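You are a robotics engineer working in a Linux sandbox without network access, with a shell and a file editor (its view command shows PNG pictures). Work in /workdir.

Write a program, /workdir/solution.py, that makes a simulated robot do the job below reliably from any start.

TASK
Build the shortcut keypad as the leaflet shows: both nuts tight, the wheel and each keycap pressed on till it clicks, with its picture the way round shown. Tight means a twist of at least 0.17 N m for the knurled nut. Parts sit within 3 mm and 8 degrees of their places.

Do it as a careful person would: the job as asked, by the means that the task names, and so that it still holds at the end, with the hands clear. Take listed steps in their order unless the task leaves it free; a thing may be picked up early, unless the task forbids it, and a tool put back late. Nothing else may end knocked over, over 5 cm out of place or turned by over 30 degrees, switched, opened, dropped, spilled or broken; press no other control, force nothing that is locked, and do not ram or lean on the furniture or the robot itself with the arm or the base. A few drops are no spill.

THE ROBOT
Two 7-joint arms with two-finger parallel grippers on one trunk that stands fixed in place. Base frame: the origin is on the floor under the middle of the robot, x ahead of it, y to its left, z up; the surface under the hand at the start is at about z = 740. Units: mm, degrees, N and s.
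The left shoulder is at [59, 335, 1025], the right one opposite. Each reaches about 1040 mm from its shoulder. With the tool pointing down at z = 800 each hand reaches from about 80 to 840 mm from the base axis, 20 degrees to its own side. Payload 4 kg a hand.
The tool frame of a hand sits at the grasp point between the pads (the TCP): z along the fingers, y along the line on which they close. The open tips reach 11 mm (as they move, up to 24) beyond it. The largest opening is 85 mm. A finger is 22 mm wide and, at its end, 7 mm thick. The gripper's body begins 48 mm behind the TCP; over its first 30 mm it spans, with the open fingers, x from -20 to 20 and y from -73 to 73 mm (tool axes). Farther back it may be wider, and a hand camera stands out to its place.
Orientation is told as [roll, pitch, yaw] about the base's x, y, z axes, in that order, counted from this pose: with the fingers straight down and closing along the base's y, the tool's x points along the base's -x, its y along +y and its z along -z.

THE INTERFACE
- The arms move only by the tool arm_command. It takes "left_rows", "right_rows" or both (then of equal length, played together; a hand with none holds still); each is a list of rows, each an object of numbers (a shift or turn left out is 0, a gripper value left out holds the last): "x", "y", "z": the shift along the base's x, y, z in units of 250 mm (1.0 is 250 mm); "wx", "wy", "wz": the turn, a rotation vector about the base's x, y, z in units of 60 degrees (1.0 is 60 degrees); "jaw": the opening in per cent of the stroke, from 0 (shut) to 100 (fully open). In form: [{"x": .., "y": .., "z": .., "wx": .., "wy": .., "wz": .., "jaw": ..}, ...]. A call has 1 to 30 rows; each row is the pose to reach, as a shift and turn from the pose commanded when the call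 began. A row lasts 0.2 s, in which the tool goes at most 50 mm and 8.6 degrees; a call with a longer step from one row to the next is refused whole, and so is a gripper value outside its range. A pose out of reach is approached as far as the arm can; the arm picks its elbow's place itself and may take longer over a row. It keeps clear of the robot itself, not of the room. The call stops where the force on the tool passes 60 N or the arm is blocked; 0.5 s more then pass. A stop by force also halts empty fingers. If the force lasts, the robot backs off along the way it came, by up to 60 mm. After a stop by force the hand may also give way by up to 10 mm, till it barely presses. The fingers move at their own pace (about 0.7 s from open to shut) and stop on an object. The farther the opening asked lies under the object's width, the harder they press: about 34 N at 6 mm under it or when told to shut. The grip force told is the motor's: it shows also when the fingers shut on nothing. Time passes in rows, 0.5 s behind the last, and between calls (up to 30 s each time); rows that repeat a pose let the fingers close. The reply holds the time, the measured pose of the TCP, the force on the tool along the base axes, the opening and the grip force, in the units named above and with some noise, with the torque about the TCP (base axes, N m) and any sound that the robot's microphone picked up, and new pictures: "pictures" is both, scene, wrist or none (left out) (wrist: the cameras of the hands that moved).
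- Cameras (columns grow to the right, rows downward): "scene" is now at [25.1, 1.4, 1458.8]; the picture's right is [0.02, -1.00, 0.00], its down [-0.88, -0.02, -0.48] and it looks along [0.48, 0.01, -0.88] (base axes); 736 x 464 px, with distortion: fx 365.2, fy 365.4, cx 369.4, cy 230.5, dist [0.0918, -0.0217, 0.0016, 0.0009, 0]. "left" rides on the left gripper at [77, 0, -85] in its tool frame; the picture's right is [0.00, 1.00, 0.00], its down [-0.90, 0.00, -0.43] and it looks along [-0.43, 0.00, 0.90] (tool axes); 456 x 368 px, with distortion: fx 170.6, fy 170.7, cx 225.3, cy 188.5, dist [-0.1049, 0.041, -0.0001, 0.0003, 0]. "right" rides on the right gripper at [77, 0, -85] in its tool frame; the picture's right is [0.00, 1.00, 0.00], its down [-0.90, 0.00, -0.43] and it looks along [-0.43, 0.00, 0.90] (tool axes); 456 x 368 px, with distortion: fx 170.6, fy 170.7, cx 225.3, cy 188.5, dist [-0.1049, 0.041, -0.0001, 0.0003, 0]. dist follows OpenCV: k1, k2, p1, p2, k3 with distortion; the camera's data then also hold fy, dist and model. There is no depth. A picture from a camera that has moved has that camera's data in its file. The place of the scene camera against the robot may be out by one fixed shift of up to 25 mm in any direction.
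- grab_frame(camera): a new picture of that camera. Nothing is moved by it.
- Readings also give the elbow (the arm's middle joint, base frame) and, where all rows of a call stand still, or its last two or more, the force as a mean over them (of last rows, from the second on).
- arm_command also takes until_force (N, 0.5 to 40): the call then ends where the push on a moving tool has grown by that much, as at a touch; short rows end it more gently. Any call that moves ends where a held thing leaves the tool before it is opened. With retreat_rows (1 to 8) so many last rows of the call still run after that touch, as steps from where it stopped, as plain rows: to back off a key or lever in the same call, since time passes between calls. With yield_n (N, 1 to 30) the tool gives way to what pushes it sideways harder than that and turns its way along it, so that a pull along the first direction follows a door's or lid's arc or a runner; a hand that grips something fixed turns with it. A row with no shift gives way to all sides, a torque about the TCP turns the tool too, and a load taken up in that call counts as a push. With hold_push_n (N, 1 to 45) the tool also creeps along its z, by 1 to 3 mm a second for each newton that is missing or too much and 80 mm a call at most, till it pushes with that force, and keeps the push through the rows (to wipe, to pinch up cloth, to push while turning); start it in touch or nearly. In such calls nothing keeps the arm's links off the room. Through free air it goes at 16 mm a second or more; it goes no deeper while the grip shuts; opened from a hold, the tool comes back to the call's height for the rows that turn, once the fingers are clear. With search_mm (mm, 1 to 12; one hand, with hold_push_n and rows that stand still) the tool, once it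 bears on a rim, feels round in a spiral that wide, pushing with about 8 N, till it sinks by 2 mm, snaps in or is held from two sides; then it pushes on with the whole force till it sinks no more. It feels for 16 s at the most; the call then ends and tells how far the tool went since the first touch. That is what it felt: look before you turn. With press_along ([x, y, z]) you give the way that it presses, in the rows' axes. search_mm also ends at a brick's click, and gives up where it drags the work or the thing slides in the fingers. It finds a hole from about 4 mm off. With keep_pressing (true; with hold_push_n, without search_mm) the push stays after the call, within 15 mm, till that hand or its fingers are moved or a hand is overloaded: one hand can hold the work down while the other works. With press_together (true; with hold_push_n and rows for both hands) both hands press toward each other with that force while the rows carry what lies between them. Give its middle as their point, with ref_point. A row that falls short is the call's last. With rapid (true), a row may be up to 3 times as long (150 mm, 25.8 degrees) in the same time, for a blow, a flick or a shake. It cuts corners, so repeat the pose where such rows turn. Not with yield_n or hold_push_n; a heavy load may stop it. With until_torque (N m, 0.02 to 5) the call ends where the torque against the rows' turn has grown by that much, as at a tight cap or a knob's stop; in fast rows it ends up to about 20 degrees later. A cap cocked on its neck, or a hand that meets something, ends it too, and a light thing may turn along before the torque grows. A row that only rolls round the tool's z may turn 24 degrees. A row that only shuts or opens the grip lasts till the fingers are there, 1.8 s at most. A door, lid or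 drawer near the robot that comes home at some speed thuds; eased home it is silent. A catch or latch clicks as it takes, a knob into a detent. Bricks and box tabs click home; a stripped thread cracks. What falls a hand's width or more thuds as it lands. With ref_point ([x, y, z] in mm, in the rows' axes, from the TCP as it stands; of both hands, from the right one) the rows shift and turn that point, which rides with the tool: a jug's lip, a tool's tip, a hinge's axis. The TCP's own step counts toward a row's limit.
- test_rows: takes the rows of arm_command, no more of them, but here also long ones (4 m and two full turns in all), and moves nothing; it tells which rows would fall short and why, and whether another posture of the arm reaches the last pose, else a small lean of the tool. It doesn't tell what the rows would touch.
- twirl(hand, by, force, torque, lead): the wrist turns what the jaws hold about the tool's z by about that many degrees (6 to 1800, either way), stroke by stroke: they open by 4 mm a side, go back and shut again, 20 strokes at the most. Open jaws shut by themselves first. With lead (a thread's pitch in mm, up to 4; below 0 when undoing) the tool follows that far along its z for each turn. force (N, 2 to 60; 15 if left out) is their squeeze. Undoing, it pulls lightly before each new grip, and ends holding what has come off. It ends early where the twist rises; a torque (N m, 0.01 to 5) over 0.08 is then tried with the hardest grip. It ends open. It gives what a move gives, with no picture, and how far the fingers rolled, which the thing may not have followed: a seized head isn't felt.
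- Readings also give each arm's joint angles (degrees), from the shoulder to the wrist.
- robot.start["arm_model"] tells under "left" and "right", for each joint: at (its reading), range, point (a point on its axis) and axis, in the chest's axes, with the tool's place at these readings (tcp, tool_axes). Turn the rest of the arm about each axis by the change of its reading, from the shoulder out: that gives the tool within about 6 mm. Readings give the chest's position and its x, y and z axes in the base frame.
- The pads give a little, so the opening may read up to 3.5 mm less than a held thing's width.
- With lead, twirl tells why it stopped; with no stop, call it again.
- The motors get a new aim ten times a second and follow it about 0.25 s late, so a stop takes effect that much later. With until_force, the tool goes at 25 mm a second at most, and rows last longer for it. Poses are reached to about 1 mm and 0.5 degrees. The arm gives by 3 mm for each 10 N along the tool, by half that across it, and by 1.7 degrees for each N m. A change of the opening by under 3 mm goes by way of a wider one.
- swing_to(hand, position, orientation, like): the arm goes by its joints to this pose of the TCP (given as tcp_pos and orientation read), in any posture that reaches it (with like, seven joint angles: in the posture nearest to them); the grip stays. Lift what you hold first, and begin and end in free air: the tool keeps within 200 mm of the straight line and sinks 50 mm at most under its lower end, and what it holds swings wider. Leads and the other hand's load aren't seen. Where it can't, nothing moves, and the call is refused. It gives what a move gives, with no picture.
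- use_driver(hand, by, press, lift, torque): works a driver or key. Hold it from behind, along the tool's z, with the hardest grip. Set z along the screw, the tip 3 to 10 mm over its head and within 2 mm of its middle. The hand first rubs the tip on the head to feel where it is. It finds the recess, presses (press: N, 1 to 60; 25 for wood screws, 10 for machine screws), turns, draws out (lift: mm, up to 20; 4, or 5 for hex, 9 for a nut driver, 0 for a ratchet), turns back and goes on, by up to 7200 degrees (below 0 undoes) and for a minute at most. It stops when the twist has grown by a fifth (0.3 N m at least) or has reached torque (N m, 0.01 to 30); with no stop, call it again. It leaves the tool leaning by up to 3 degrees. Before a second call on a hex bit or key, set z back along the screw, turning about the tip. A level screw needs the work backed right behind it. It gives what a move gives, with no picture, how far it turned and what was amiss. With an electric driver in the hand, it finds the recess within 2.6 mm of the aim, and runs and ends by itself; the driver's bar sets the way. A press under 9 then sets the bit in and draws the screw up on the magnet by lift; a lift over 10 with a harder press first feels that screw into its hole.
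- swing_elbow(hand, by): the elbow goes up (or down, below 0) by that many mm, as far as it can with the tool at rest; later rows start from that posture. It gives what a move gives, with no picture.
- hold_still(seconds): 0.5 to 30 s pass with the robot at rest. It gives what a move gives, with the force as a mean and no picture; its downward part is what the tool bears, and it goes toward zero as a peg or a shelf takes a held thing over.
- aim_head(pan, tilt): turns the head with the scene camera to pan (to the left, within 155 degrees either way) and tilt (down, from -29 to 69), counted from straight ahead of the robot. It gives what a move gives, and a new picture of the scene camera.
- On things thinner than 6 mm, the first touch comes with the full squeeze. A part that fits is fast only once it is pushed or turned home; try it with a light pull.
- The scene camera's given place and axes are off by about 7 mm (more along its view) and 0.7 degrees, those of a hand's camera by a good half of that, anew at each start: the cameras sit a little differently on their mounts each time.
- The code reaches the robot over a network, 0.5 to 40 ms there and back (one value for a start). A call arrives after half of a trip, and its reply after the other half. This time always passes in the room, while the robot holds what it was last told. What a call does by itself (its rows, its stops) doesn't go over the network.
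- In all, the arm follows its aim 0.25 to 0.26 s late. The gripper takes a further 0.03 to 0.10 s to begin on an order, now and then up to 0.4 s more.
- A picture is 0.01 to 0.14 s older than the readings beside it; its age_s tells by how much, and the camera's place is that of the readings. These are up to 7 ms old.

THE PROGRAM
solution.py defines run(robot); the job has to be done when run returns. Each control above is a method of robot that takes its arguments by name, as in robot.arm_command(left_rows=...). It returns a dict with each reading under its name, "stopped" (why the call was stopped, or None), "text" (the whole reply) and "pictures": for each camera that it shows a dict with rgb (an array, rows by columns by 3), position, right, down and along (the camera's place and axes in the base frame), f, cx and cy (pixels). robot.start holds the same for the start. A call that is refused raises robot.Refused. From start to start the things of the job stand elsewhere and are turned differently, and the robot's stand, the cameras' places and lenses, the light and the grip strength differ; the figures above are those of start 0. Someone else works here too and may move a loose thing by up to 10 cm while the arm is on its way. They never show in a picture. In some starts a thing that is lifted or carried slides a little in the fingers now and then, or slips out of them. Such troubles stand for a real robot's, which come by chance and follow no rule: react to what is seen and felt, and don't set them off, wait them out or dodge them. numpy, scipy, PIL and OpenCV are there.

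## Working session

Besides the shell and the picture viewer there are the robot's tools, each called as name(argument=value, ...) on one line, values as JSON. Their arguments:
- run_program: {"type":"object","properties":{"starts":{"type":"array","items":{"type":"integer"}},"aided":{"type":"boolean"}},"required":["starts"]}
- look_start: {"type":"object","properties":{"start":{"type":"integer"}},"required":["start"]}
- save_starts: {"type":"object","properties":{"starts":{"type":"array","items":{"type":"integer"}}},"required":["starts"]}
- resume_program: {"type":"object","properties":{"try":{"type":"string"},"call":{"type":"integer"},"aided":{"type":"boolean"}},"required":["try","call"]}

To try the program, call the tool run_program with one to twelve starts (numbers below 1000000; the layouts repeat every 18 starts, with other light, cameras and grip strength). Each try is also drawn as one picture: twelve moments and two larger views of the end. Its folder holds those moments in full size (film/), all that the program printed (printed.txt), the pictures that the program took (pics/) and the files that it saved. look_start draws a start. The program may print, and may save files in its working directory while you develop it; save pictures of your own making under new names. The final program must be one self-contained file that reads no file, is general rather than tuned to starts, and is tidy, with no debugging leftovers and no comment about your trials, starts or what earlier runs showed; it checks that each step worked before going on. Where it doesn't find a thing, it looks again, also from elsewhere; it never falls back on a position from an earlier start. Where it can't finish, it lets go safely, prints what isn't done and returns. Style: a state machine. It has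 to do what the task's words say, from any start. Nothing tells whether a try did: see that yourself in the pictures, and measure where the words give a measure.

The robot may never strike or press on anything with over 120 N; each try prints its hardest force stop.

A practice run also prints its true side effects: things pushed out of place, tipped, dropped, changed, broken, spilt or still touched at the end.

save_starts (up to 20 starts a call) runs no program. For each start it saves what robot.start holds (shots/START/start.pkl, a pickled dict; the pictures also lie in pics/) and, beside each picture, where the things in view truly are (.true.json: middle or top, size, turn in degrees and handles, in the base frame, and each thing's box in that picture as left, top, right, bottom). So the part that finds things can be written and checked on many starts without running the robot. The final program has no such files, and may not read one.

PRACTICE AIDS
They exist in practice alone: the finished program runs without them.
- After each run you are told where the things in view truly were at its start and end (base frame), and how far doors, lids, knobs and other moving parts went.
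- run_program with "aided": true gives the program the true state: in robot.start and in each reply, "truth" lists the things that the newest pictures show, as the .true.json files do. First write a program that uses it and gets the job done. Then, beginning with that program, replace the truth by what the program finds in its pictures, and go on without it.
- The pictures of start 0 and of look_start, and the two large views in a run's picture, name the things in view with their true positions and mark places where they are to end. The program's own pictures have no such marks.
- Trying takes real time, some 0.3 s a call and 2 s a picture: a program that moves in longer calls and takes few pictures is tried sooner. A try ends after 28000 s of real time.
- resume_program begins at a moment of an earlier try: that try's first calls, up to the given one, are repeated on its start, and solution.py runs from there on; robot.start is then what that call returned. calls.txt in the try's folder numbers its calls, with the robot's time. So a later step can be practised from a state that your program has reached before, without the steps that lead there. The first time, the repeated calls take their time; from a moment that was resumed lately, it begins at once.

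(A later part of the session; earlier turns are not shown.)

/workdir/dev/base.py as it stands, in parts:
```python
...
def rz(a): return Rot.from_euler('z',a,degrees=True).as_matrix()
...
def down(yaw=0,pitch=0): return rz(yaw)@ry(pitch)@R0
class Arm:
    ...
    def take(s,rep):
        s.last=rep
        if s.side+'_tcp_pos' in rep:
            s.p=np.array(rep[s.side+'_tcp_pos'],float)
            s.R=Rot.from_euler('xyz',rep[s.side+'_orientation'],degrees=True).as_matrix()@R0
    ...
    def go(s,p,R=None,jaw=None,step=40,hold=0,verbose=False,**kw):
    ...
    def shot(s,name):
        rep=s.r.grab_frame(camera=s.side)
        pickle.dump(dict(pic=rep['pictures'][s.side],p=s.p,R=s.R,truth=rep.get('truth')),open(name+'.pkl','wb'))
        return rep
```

run_program(starts=[0], aided=true)

```text
start 0: the program ran to its end; ended at 85 s after 98 calls; force stops 0; side effects: none; picture: runs/004_start0/film.png
truly, at the start (base frame, mm): keypad case middle [500.0, -83.0, 761.0], turned -4.0 degrees; flat battery middle [496.0, 166.0, 746.0], turned 110.0 degrees; switch board middle [566.0, 137.0, 751.0], turned -89.0 degrees; key plate middle [669.0, 203.0, 744.0], turned 92.0 degrees; knurled nut middle [474.0, 60.0, 748.0], turned -157.0 degrees; knurled nut middle [508.0, -169.0, 748.0], turned -50.0 degrees; red keycap middle [606.0, -236.0, 746.0], turned 51.0 degrees; green keycap middle [359.0, -98.0, 746.0], turned -152.0 degrees; yellow keycap middle [351.0, -209.0, 746.0], turned -79.0 degrees; blue keycap middle [651.0, 5.0, 746.0], turned -149.0 degrees; white keycap middle [423.0, 63.0, 746.0], turned 81.0 degrees; black keycap middle [543.0, -9.0, 746.0], turned -55.0 degrees; orange keycap middle [432.0, -239.0, 746.0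], turned 169.0 degrees; purple keycap middle [396.0, -298.0, 746.0], turned -163.0 degrees; keypad wheel middle [369.0, 81.0, 748.0], turned 106.0 degrees; keypad leaflet middle [841.0, -25.0, 873.0], turned -89.0 degrees
truly, at the end (base frame, mm): keypad case middle [500.0, -83.0, 761.0], turned -4.0 degrees; flat battery middle [496.0, 166.0, 746.0], turned 110.0 degrees; switch board middle [566.0, 137.0, 751.0], turned -89.0 degrees; key plate middle [669.0, 203.0, 744.0], turned 92.0 degrees; knurled nut middle [474.0, 60.0, 748.0], turned -157.0 degrees; knurled nut middle [508.0, -169.0, 748.0], turned -50.0 degrees; red keycap middle [606.0, -236.0, 746.0], turned 51.0 degrees; green keycap middle [359.0, -98.0, 746.0], turned -152.0 degrees; yellow keycap middle [351.0, -209.0, 746.0], turned -79.0 degrees; blue keycap middle [651.0, 5.0, 746.0], turned -149.0 degrees; white keycap middle [423.0, 63.0, 746.0], turned 81.0 degrees; black keycap middle [543.0, -9.0, 746.0], turned -55.0 degrees; orange keycap middle [432.0, -239.0, 746.0], turned 169.0 degrees; purple keycap middle [396.0, -298.0, 746.0], turned -163.0 degrees; keypad wheel middle [369.0, 81.0, 748.0], turned 106.0 degrees; putty eraser middle [498.0, -610.0, 749.0], turned -98.0 degrees
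2.0], 'yaw': -149.0, 'tilt': 0, 'foot_top_z': [740.0, 752.0]}, {'name': 'white keycap', 'centre': [423.0, 63.0, 746.0], 'size': [18.0, 18.0, 12.0], 'yaw': 81.0, 'tilt': 0, 'foot_top_z': [740.0, 752.0]}, {'name': 'black keycap', 'centre': [543.0, -9.0, 746.0], 'size': [18.0, 18.0, 12.0], 'yaw': -55.0, 'tilt': 0, 'foot_top_z': [740.0, 752.0]}, {'name': 'orange keycap', 'centre': [432.0, -239.0, 746.0], 'size': [18.0, 18.0, 12.0], 'yaw': 169.0, 'tilt': 0, 'foot_top_z': [740.0, 752.0]}, {'name': 'purple keycap', 'centre': [396.0, -298.0, 746.0], 'size': [18.0, 18.0, 12.0], 'yaw': -163.0, 'tilt': 0, 'foot_top_z': [740.0, 752.0]}, {'name': 'keypad wheel', 'centre': [369.0, 81.0, 748.0], 'size': [22.0, 22.0, 17.0], 'yaw': 106.0, 'tilt': 0, 'foot_top_z': [740.0, 757.0]}, {'name': 'keypad leaflet', 'centre': [841.0, -25.0, 873.0], 'size': [420.0, 193.0, 265.0], 'yaw': -89.0, 'tilt': 0, 'foot_top_z': [740.0, 1005.0]}]
>> [ 400.  350. 1050.] {} 
 time_s: 1.7
left_tcp_pos: [399.0, 350.6, 1049.5]
left_orientation: [-0.1, -0.1, 0.0]
left_force: [0.7, 0.3, -0.2]
left_ft_torque: [0.01, 0.01, 0.0]
left_grip_width: 85.4
left_grasp_force: 0.0
left_joint angles: [-48.6, 9.4, -51.8, 99.5, 7.6, 74.7, 175.1]
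left_elbow: [98.6, 382.8, 1443.5]
right_tcp_pos: [486.3, -242.8, 1035.4]
right_orientation: [0.0, -0.1, 0.0]
right_force: [-0.1, -0.6, -0.7]
right_ft_torque: [0.01, -0.02, 0.02]
right_grip_width: 85.2
right_grasp_force: 0.1
right_joint angles: [-27.1, 29.9, -62.2, 85.2, 26.6, 80.7, 143.8]
right_elbow: [242.0, -430.5, 1392.7]
left joints allow a turn about the tool's z of: [0.0, -350.0]
chest position: [0.1, 0.0, 1024.7]
chest axes: [[1.0, 0.0001, 0.0], [-0.0001, 1.0, 0.0], [0.0, 0.0, 1.0]]
head pan, tilt: [1.0, 61.3]
taken dict_keys(['stopped', 'text', 'taken', 'truth', 'pictures'])
time_s: 84.7
left_tcp_pos: [399.0, 350.9, 1050.7]
left_orientation: [0.0, 0.0, 0.1]
left_force: [-0.6, 0.7, -0.1]
left_ft_torque: [-0.02, 0.01, 0.05]
left_grip_width: 85.4
left_grasp_force: 0.1
left_joint angles: [-51.5, 10.3, -55.8, 99.1, 8.8, 75.2, 173.8]
left_elbow: [95.7, 390.3, 1439.5]
right_tcp_pos: [450.7, -350.1, 998.2]
right_orientation: [0.0, 0.0, 0.1]
right_force: [0.5, 0.5, 0.6]
right_ft_torque: [0.0, -0.02, 0.0]
right_grip_width: 85.2
right_grasp_force: 0.0
right_joint angles: [-45.9, 25.0, -60.9, 97.9, 23.0, 70.9, 159.6]
right_elbow: [174.4, -458.5, 1407.5]
chest position: [0.1, 0.0, 1024.7]
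chest axes: [[1.0, 0.0, 0.0], [0.0, 1.0, 0.0], [0.0, 0.0, 1.0]]
head pan, tilt: [0.0, 49.9]
```

```bash
cd /workdir; ls runs/004_start0; head -20 runs/004_start0/calls.txt; cat > dev/mont.py <<'EOF'
import sys,pickle,cv2,numpy as np
def mont(ims,cols,out,scale=1):
    ims=[cv2.resize(i,None,fx=scale,fy=scale,interpolation=cv2.INTER_CUBIC if scale>1 else cv2.INTER_AREA) for i in ims]
    h=max(i.shape[0] for i in ims); w=max(i.shape[1] for i in ims)
    ims=[cv2.copyMakeBorder(i,0,h-i.shape[0],0,w-i.shape[1],cv2.BORDER_CONSTANT) for i in ims]
    while len(ims)%cols: ims.append(np.zeros_like(ims[0]))
    cv2.imwrite(out,np.vstack([np.hstack(ims[i:i+cols]) for i in range(0,len(ims),cols)]))
if __name__=='__main__':
    out,cols,scale=sys.argv[1],int(sys.argv[2]),float(sys.argv[3])
    mont([pickle.load(open(f,'rb'))['pic']['rgb'][:,:,::-1] if f.endswith('pkl') else cv2.imread(f) for f in sys.argv[4:]],cols,out,scale)
EOF
python3 dev/mont.py tmp/a.png 4 1 runs/004_start0/leaf{1,2,3,4,5,6,7,8,9,10,11,12}.pkl
```

```text
battery_a.pkl
battery_b.pkl
black_a.pkl
black_b.pkl
blue_a.pkl
blue_b.pkl
board_a.pkl
board_b.pkl
calls.txt
case_a.pkl
film
film.png
green_a.pkl
green_b.pkl
leaf0.pkl
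leaf1.pkl
leaf10.pkl
leaf11.pkl
leaf12.pkl
leaf2.pkl
leaf3.pkl
leaf4.pkl
leaf5.pkl
leaf6.pkl
leaf7.pkl
leaf8.pkl
leaf9.pkl
nut_a.pkl
nut_b.pkl
orange_a.pkl
orange_b.pkl
pics
plate_a.pkl
plate_b.pkl
printed.txt
purple_a.pkl
purple_b.pkl
red_a.pkl
red_b.pkl
solution.py
wheel_a.pkl
wheel_b.pkl
white_a.pkl
white_b.pkl
yellow_a.pkl
yellow_b.pkl
1 1.7 s arm_command
2 3.6 s arm_command
3 3.6 s grab_frame
4 6.4 s arm_command
5 6.5 s grab_frame
6 8.5 s arm_command
7 8.6 s grab_frame
8 9.8 s arm_command
9 9.9 s grab_frame
10 11.1 s arm_command
11 11.2 s grab_frame
12 13.4 s arm_command
13 13.5 s grab_frame
14 14.6 s arm_command
15 14.6 s grab_frame
16 15.8 s arm_command
17 15.8 s grab_frame
18 16.9 s arm_command
19 16.9 s grab_frame
20 19.8 s arm_command
```

View /workdir/tmp/a.png

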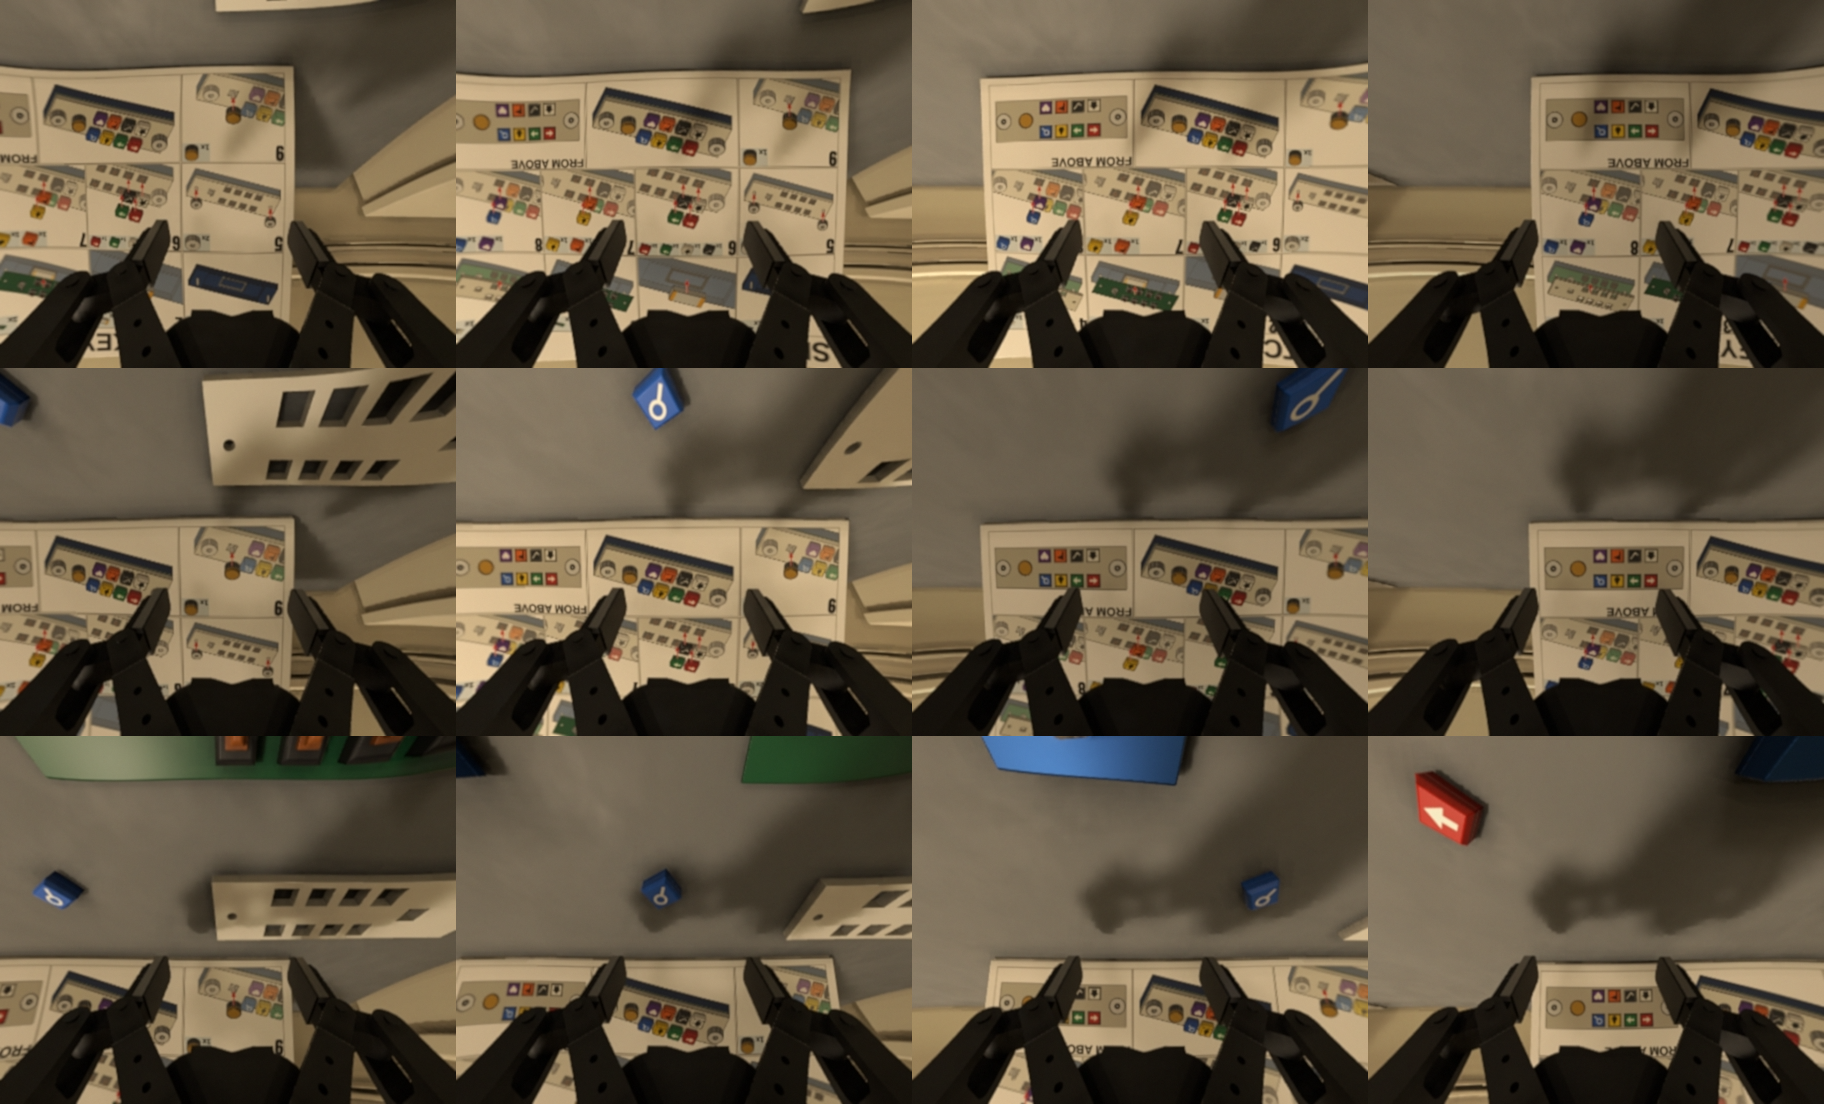

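```bash
cd /workdir && python3 -c "
import pickle,cv2,numpy as np,sys
sys.path.insert(0,'dev')
from mont import mont
g=lambda n:pickle.load(open(f'runs/004_start0/{n}.pkl','rb'))['pic']['rgb'][::-1,::-1,::-1]
a=cv2.resize(g('leaf3')[195:290,220:390],None,fx=8,fy=8,interpolation=cv2.INTER_CUBIC)
b=cv2.resize(g('leaf2')[30:300,40:456],None,fx=3.3,fy=3.3,interpolation=cv2.INTER_CUBIC)
mont([a,b],1,'tmp/a.png')
"
python3 dev/mont.py tmp/b.png 4 1 runs/004_start0/{red,green,yellow,blue,white,black,orange,purple,wheel,nut,battery,board,plate}_b.pkl runs/004_start0/{case,board,plate}_a.pkl
```

```text
(no output)
```

View /workdir/tmp/a.png

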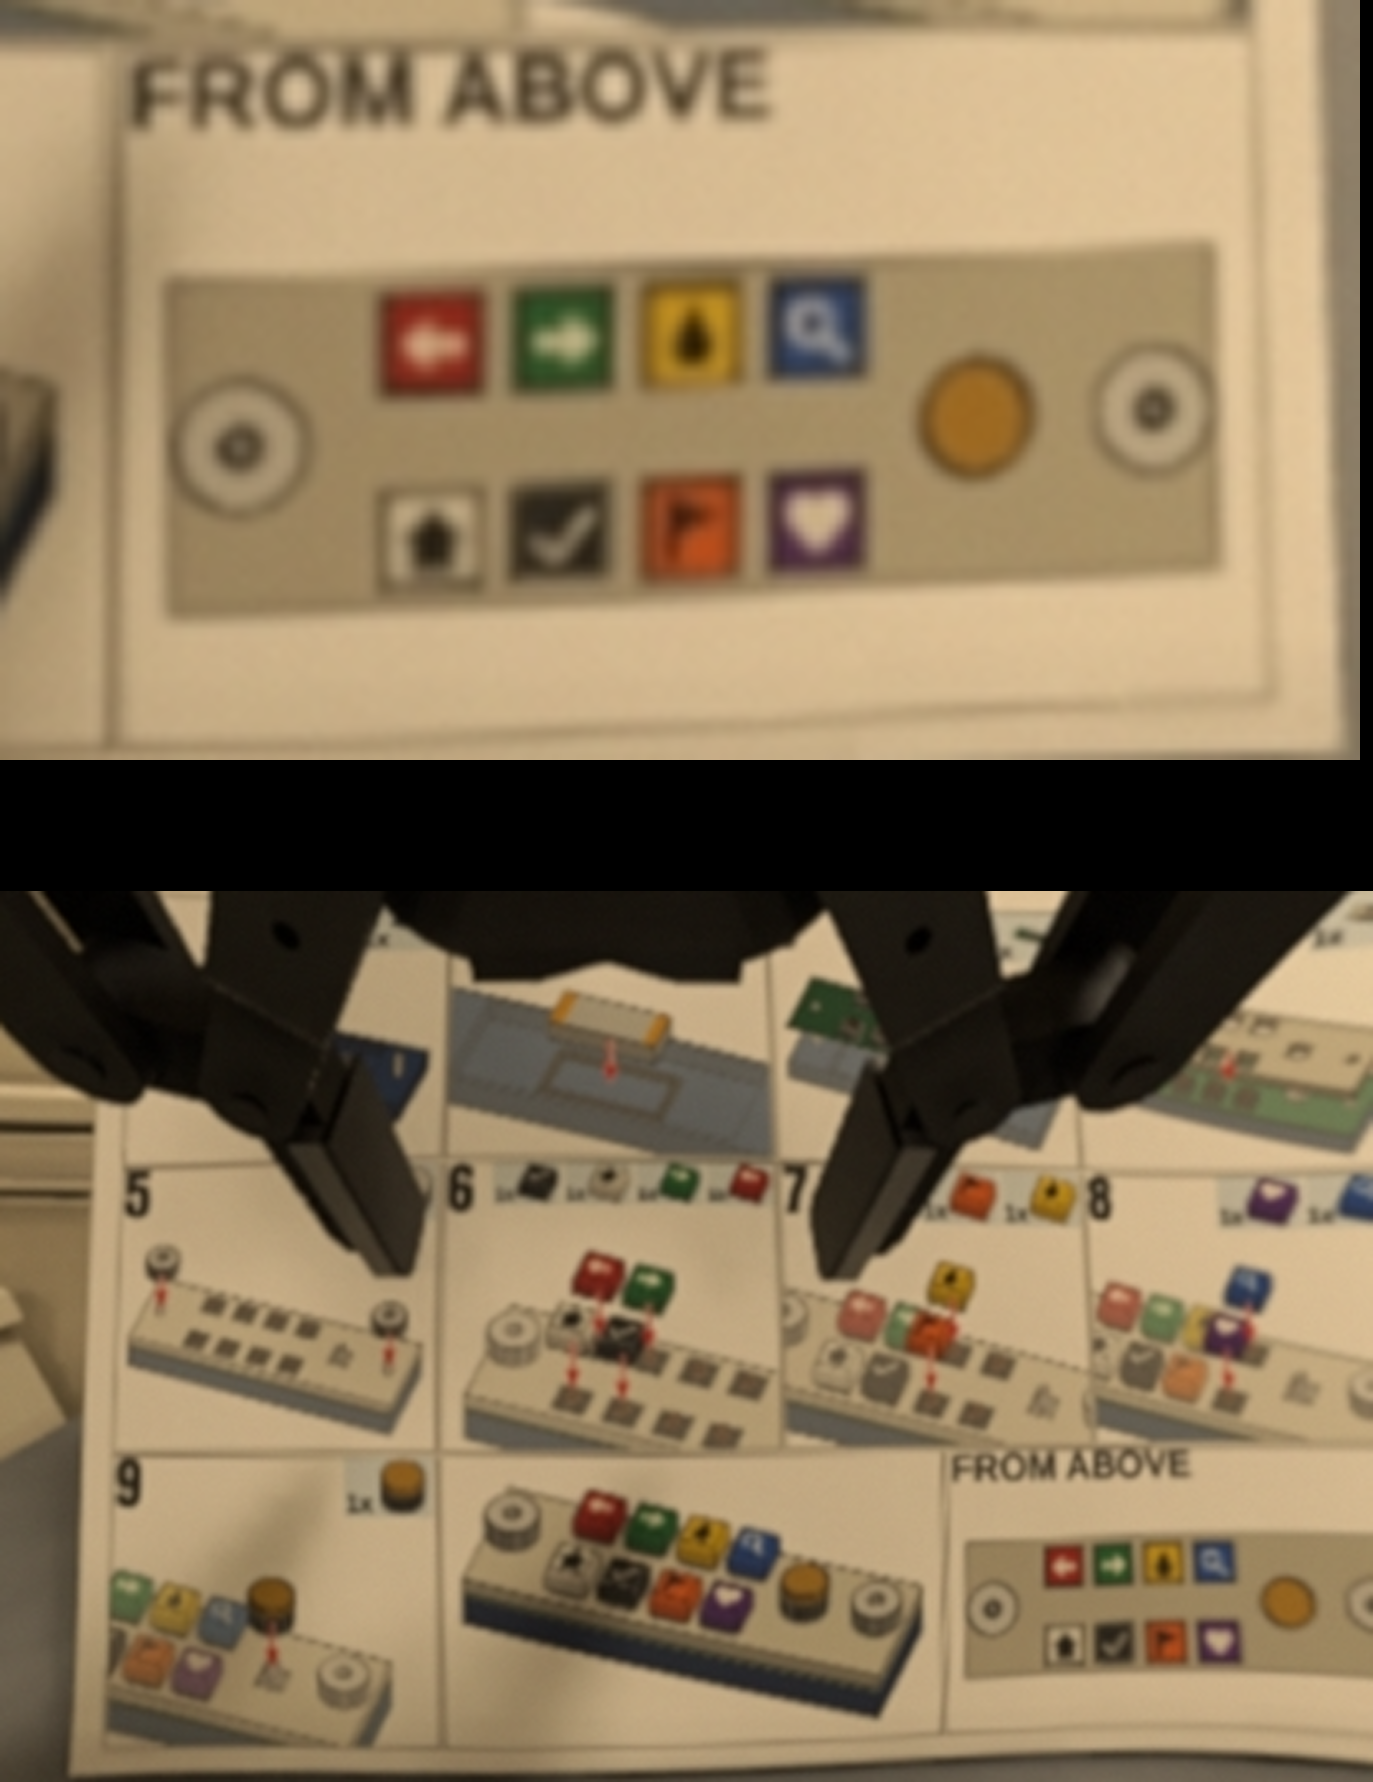

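View /workdir/tmp/b.png

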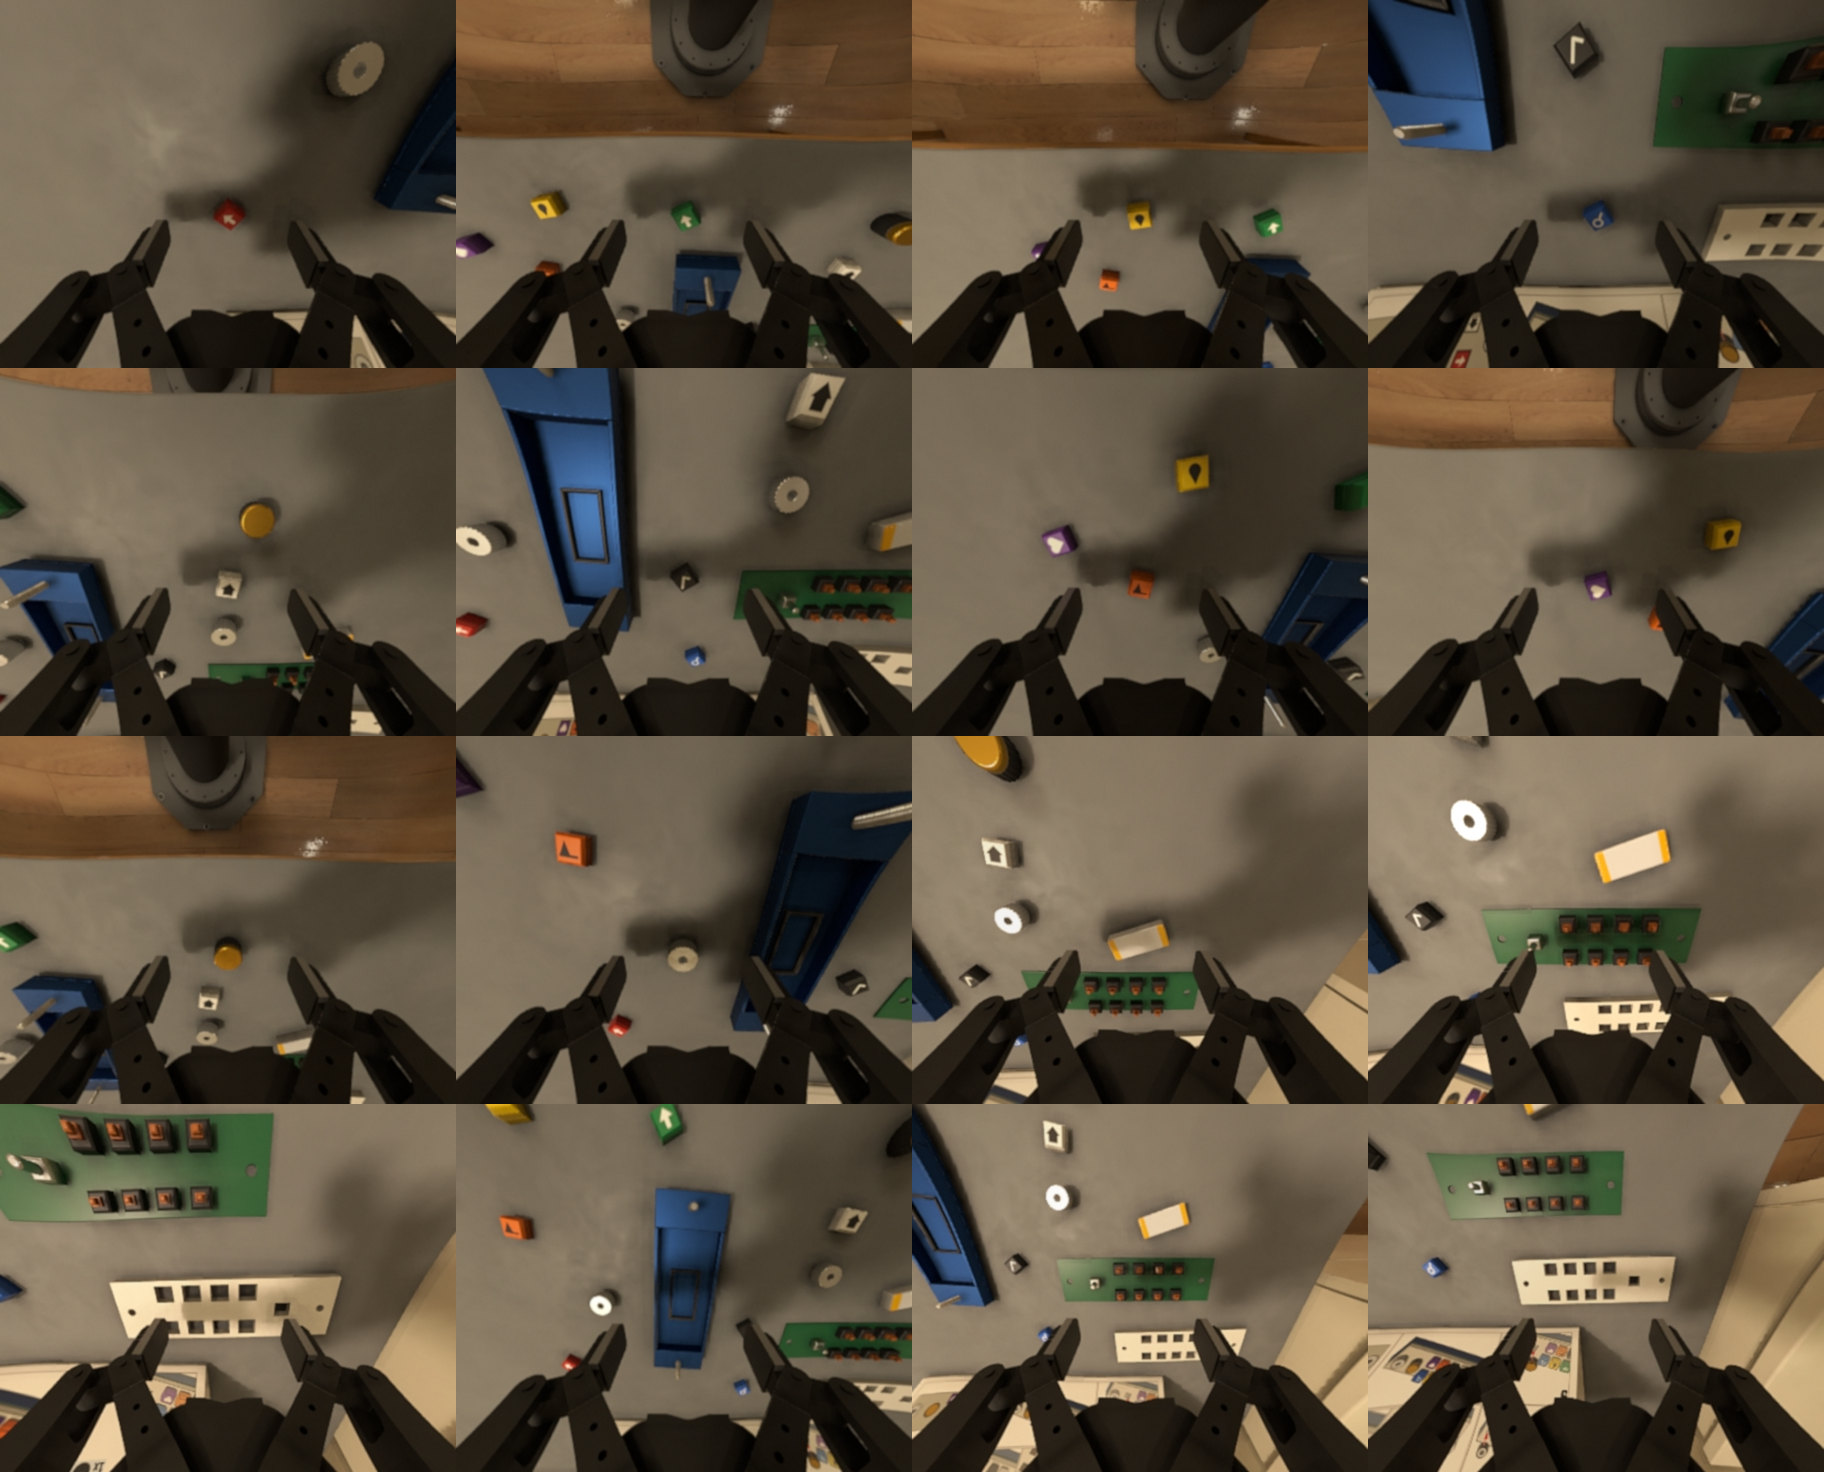

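```bash
cd /workdir && python3 -c "
import pickle,glob,numpy as np,os
from scipy.spatial.transform import Rotation as Rot
np.set_printoptions(precision=2,suppress=True)
for f in sorted(glob.glob('runs/004_start0/*.pkl')):
    d=pickle.load(open(f,'rb')); p=d['pic']
    C=np.c_[p['right'],p['down'],p['along']]
    print(os.path.basename(f),d['p'],d['R'].T@(p['position']-d['p']),Rot.from_matrix(d['R'].T@C).as_euler('xyz',degrees=True),p['age_s'])
for s in range(8):
    st=pickle.load(open(f'shots/{s}/start.pkl','rb'))
    for h in ['left','right']:
        p=st['pictures'][h];R=Rot.from_euler('xyz',st[h+'_orientation'],degrees=True).as_matrix()@np.diag([-1,1,-1]);C=np.c_[p['right'],p['down'],p['along']]
        print(s,h,R.T@(p['position']-st[h+'_tcp_pos']),Rot.from_matrix(R.T@C).as_euler('xyz',degrees=True),p['f'],p['fy'],p['cx'],p['cy'],p['dist'].tolist(),st[h+'_grip_width'])
"; ls runs/004_start0/pics | head -5
```

```text
battery_a.pkl [496.2 165.6 849.9] [ 77.25  -0.8  -84.83] [-25.46  -0.    89.92] 0.016
battery_b.pkl [496.9 164.3 784.6] [ 77.   -0.7 -85.5] [-25.4   -0.03  89.94] 0.035
black_a.pkl [545.   -8.2 820. ] [ 76.49   0.53 -83.83] [-25.41  -0.07  89.99] 0.025
black_b.pkl [543.   -9.  784.2] [ 76.85   0.53 -84.27] [-25.48  -0.06  89.98] 0.037
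blue_a.pkl [651.3   5.7 818.8] [ 76.89   0.59 -83.83] [-25.48   0.02  89.96] 0.027
blue_b.pkl [651.2   3.9 774.7] [ 76.8    0.63 -83.8 ] [-25.42  -0.03  89.99] 0.045
board_a.pkl [565.8 138.3 848.8] [ 77.3   -0.47 -85.1 ] [-25.44  -0.03  89.98] 0.03
board_b.pkl [566.2 138.6 784.2] [ 77.3   -0.77 -85.  ] [-25.4   -0.01  90.  ] 0.025
case_a.pkl [499.4 -82.8 820.6] [ 76.85   0.59 -83.74] [-25.42   0.    89.96] 0.04
green_a.pkl [359.  -98.  819.9] [ 77.11   0.75 -84.27] [-25.42  -0.    89.95] 0.027
green_b.pkl [359.5 -98.9 773.8] [ 76.94   0.83 -83.77] [-25.45  -0.02  89.99] 0.022
leaf0.pkl [560.3 -25.1 930.2] [ 77.57   0.85 -84.01] [-25.45   0.04  89.97] 0.024
leaf1.pkl [769.7 120.3 904.1] [ 77.54   0.5  -83.99] [-25.46   0.05  89.98] 0.03
leaf10.pkl [689.2  20.5 786.2] [ 77.32   0.5  -84.05] [-25.38   0.04  89.91] 0.019
leaf11.pkl [691.1 -70.3 785.2] [ 77.18   0.73 -83.88] [-25.44  -0.05  89.97] 0.032
leaf12.pkl [ 688.6 -169.7  784.6] [ 77.19   0.68 -84.1 ] [-25.41   0.02  89.99] 0.025
leaf2.pkl [768.9  22.  900. ] [ 77.42   0.61 -84.26] [-25.49   0.04  89.93] 0.044
leaf3.pkl [769.6 -70.4 901.2] [ 77.31   0.41 -84.18] [-25.4    0.06  89.92] 0.047
leaf4.pkl [ 769.7 -170.6  901. ] [ 77.19   0.21 -84.34] [-25.43   0.06  89.95] 0.04
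leaf5.pkl [729.8 120.7 830.3] [ 77.26   1.01 -84.14] [-25.46  -0.    89.94] 0.022
leaf6.pkl [730.1  19.5 831.1] [ 77.15   0.6  -84.05] [-25.48  -0.05  90.01] 0.051
leaf7.pkl [730.7 -70.9 830.3] [ 77.13   0.3  -83.92] [-25.47  -0.05  89.93] 0.037
leaf8.pkl [ 730.9 -170.5  830.9] [ 77.57   0.25 -84.  ] [-25.44   0.02  89.96] 0.022
leaf9.pkl [689.4 118.  785.1] [ 76.87   0.58 -83.84] [-25.39  -0.01  89.97] 0.029
nut_a.pkl [ 507.9 -168.1  820. ] [ 76.85   0.53 -83.96] [-25.4   -0.07  90.  ] 0.027
nut_b.pkl [ 508.4 -167.7  774.5] [ 76.85   0.73 -83.97] [-25.44  -0.03  89.97] 0.046
orange_a.pkl [ 432.7 -239.8  821. ] [ 77.11   0.58 -84.07] [-25.36   0.02  89.96] 0.046
orange_b.pkl [ 431.8 -239.   774.2] [ 76.75   0.83 -84.07] [-25.45  -0.01  89.96] 0.041
plate_a.pkl [669.8 202.1 848.2] [ 77.1  -0.7 -85. ] [-25.46  -0.03  89.93] 0.045
plate_b.pkl [669.7 202.6 782.4] [ 77.5  -0.8 -85. ] [-25.42   0.    89.94] 0.047
purple_a.pkl [ 394.5 -299.8  819.3] [ 77.05   0.38 -84.03] [-25.39  -0.01  89.96] 0.026
purple_b.pkl [ 394.3 -298.8  774. ] [ 76.95   0.33 -83.97] [-25.44   0.05  89.98] 0.021
red_a.pkl [ 607.3 -236.7  820.1] [ 77.     0.43 -83.9 ] [-25.41  -0.03  89.98] 0.045
red_b.pkl [ 607.4 -236.7  774.2] [ 77.05   1.03 -84.07] [-25.47  -0.05  89.99] 0.04
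wheel_a.pkl [370.6  80.9 821.6] [ 77.2    0.43 -84.  ] [-25.4   -0.02  90.  ] 0.027
wheel_b.pkl [369.3  81.4 775.8] [ 76.8    0.63 -83.8 ] [-25.39  -0.03  89.99] 0.05
white_a.pkl [422.8  63.2 820.5] [ 76.71   0.59 -84.07] [-25.46   0.02  89.98] 0.021
white_b.pkl [421.8  63.7 775.9] [ 76.95   0.33 -83.67] [-25.48  -0.02  89.96] 0.04
yellow_a.pkl [ 350.9 -210.1  819.5] [ 76.9    0.53 -84.  ] [-25.44  -0.05  89.93] 0.03
yellow_b.pkl [ 351.3 -208.3  775.4] [ 77.05   0.53 -84.27] [-25.41   0.02  89.96] 0.049
0 left [ 77.6   -0.56 -85.4 ] [-25.46  -0.02  90.02] 170.6 170.7 225.3 188.5 [-0.1049, 0.041, -0.0001, 0.0003, 0.0] 85.4
0 right [ 76.95   0.4  -83.83] [-25.44  -0.01  89.96] 170.6 170.7 225.3 188.5 [-0.1049, 0.041, -0.0001, 0.0003, 0.0] 85.2
1 left [ 77.    0.8 -85.3] [-25.48   0.02  89.96] 170.6 170.7 225.3 188.5 [-0.1049, 0.041, -0.0001, 0.0003, 0.0] 85.0
1 right [ 76.2  -0.7 -83.9] [-25.48   0.04  89.94] 170.6 170.7 225.3 188.5 [-0.1049, 0.041, -0.0001, 0.0003, 0.0] 85.0
2 left [ 75.75   0.8  -85.33] [-25.4    0.04  90.05] 170.6 170.7 225.3 188.5 [-0.1049, 0.041, -0.0001, 0.0003, 0.0] 85.1
2 right [ 77.2  -0.4 -83.9] [-25.42  -0.    90.05] 170.6 170.7 225.3 188.5 [-0.1049, 0.041, -0.0001, 0.0003, 0.0] 85.4
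3 left [ 75.75  -0.9  -85.73] [-25.47  -0.05  89.97] 170.6 170.7 225.3 188.5 [-0.1049, 0.041, -0.0001, 0.0003, 0.0] 85.2
3 right [ 77.85   0.05 -83.54] [-25.44  -0.05  90.02] 170.6 170.7 225.3 188.5 [-0.1049, 0.041, -0.0001, 0.0003, 0.0] 85.3
4 left [ 77.6   -0.36 -84.8 ] [-25.58  -0.03  90.06] 170.6 170.7 225.3 188.5 [-0.1049, 0.041, -0.0001, 0.0003, 0.0] 85.1
4 right [ 76.5   0.5 -83.9] [-25.61  -0.01  89.99] 170.6 170.7 225.3 188.5 [-0.1049, 0.041, -0.0001, 0.0003, 0.0] 85.5
5 left [ 77.1  -0.8 -83.9] [-25.5    0.    89.93] 170.6 170.7 225.3 188.5 [-0.1049, 0.041, -0.0001, 0.0003, 0.0] 85.5
5 right [ 76.55   0.6  -84.03] [-25.45   0.03  89.92] 170.6 170.7 225.3 188.5 [-0.1049, 0.041, -0.0001, 0.0003, 0.0] 85.4
6 left [ 76.1   0.1 -85.4] [-25.49   0.01  90.02] 170.6 170.7 225.3 188.5 [-0.1049, 0.041, -0.0001, 0.0003, 0.0] 85.2
6 right [ 77.2  -0.6 -83.6] [-25.51   0.04  90.03] 170.6 170.7 225.3 188.5 [-0.1049, 0.041, -0.0001, 0.0003, 0.0] 85.5
7 left [ 77.8   -0.26 -85.2 ] [-25.56  -0.05  90.03] 170.6 170.7 225.3 188.5 [-0.1049, 0.041, -0.0001, 0.0003, 0.0] 85.3
7 right [ 76.5   0.4 -83.7] [-25.54  -0.05  89.94] 170.6 170.7 225.3 188.5 [-0.1049, 0.041, -0.0001, 0.0003, 0.0] 85.1
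000_left.json
000_left.png
000_right.json
000_right.png
000_scene.json
```

View /workdir/runs/004_start0/film.png

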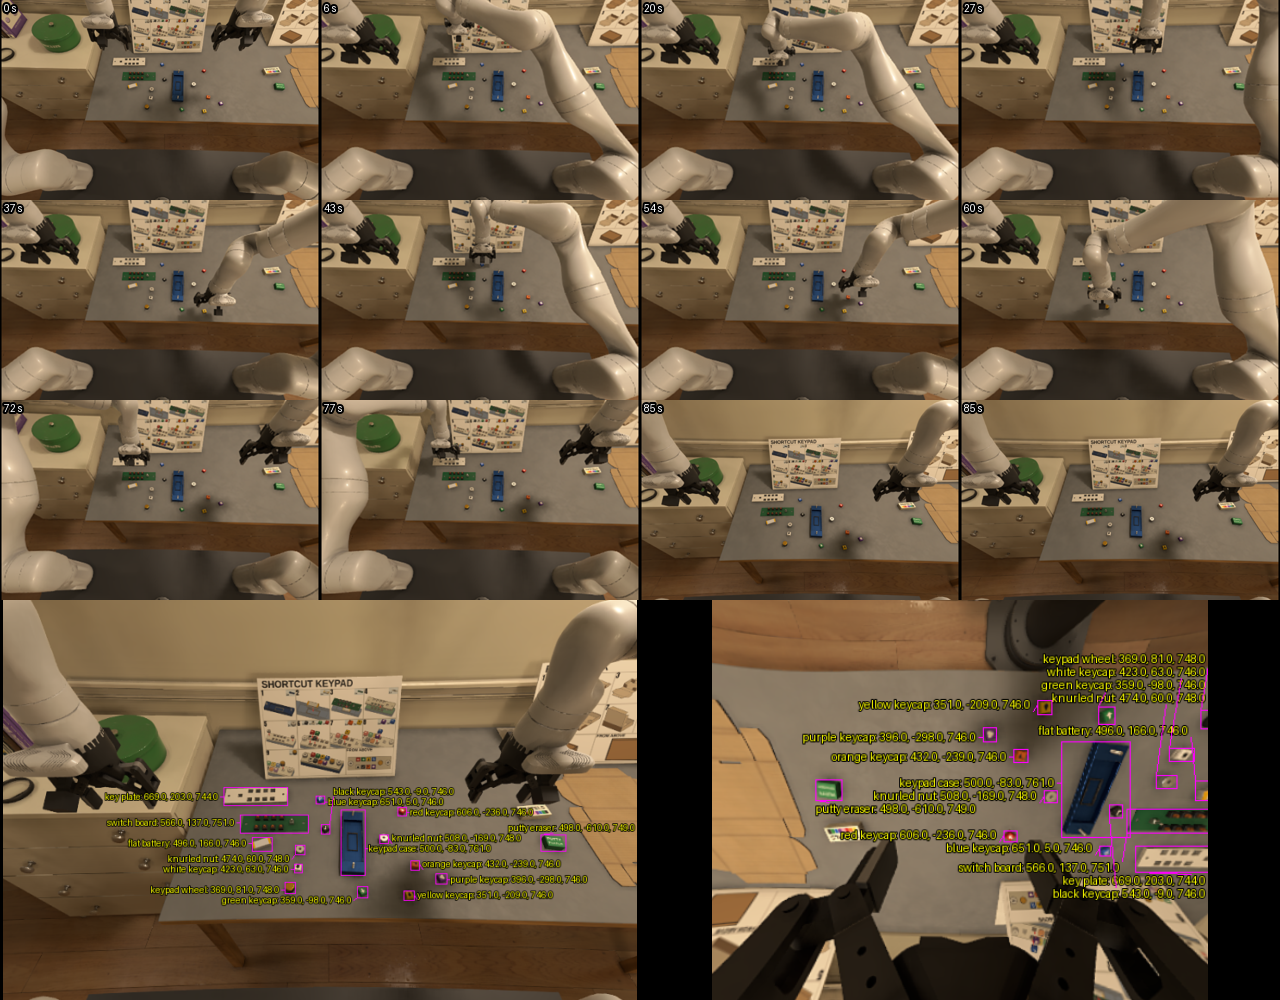

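```bash
cd /workdir && cat dev/base.py > solution.py; cat >> solution.py <<'EOF'
CAM=np.array([77,0,-85.])
def view(A,t,yaw,pitch,z,name,off=0,side=0):
    R=down(yaw,pitch); d=rz(yaw)@np.array([1.,0,0]); e=rz(yaw)@np.array([0,1.,0])
    c=np.array([t[0],t[1],0.])-d*off+e*side
    p=c-R@CAM; p[2]=z
    A.go(p,R,hold=1); A.shot(name); print(name,A.p-A.cp,A.last[A.side+'_orientation'],A.last[A.side+'_joint angles'])
def run(robot):
    np.set_printoptions(precision=2,suppress=True)
    L=Arm(robot,'left'); A=Arm(robot,'right')
    L.go([400,400,1050])
    A.go([500,-100,900]); print('err',A.p-A.cp)
    for i in range(4):
        A.take(robot.hold_still(seconds=1)); print('hold',A.p-A.cp,A.last['right_orientation'])
    for i in range(3):
        A.go(A.cp); print('zero',A.p-A.cp,A.last['right_orientation'])
    for d in [.3,.3,.3,1,1,1,3,3,3,10,10,10,30,30,30]:
        A.go(A.cp+[d,0,0]); print('step',d,A.p-A.cp,A.last['right_orientation'])
    for k in range(3):
        t=np.array([500,-100+k*40,900.])
        A.go(t); print('goal',A.p-t)
        for i in range(3):
            A.go(A.cp+t-A.p); print('  corr',A.p-t)
    for i in range(4):
        A.go(A.cp+[0,0,-15],step=5,until_force=5); print('down',A.p-A.cp,A.last['time_s'])
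    A.go([600,0,950],down(0,-37))
    for k,y in enumerate([110,10,-120]):
        A.go([815,y,990],down(0,-37)); A.shot(f'leaf{k}')
    A.go([550,-83,900],down(0,0))
    for k,yaw in enumerate([0,60,120,180,240,280]):
        view(A,(500,-83),yaw,0,810,f'case{k}',off=40)
    view(A,(500,-83),270,-25,810,'case6',off=90)
    view(A,(500,-83),180,0,830,'case7',off=0)
    view(A,(500,-83),180,-25,810,'case8',off=140)
    view(A,(500,-83),90,-25,810,'case9',off=90)
    view(A,(500,-83),90,0,810,'case10',off=0)
    view(A,(500,-83),0,-25,810,'case11',off=140)
    A.go([450,-350,1000],down(0))
    for k,yaw in enumerate([0,60,120,180,240,280]):
        view(L,(566,137),yaw,0,790,f'board{k}',off=30)
    view(L,(566,137),180,-25,790,'board6',off=50)
    view(L,(566,137),90,-25,790,'board7',off=100)
    view(L,(566,137),0,-30,785,'board8',off=50,side=-40)
    view(L,(566,137),0,-30,785,'board9',off=20,side=20)
    view(L,(669,203),0,0,790,'plate0',off=50)
    view(L,(669,203),90,0,790,'plate1',off=20)
    view(L,(669,203),150,0,790,'plate2',off=0)
    view(L,(669,203),260,0,790,'plate3',off=20)
    L.go([400,350,1050],down(120))
EOF
```

```text
(no output)
```

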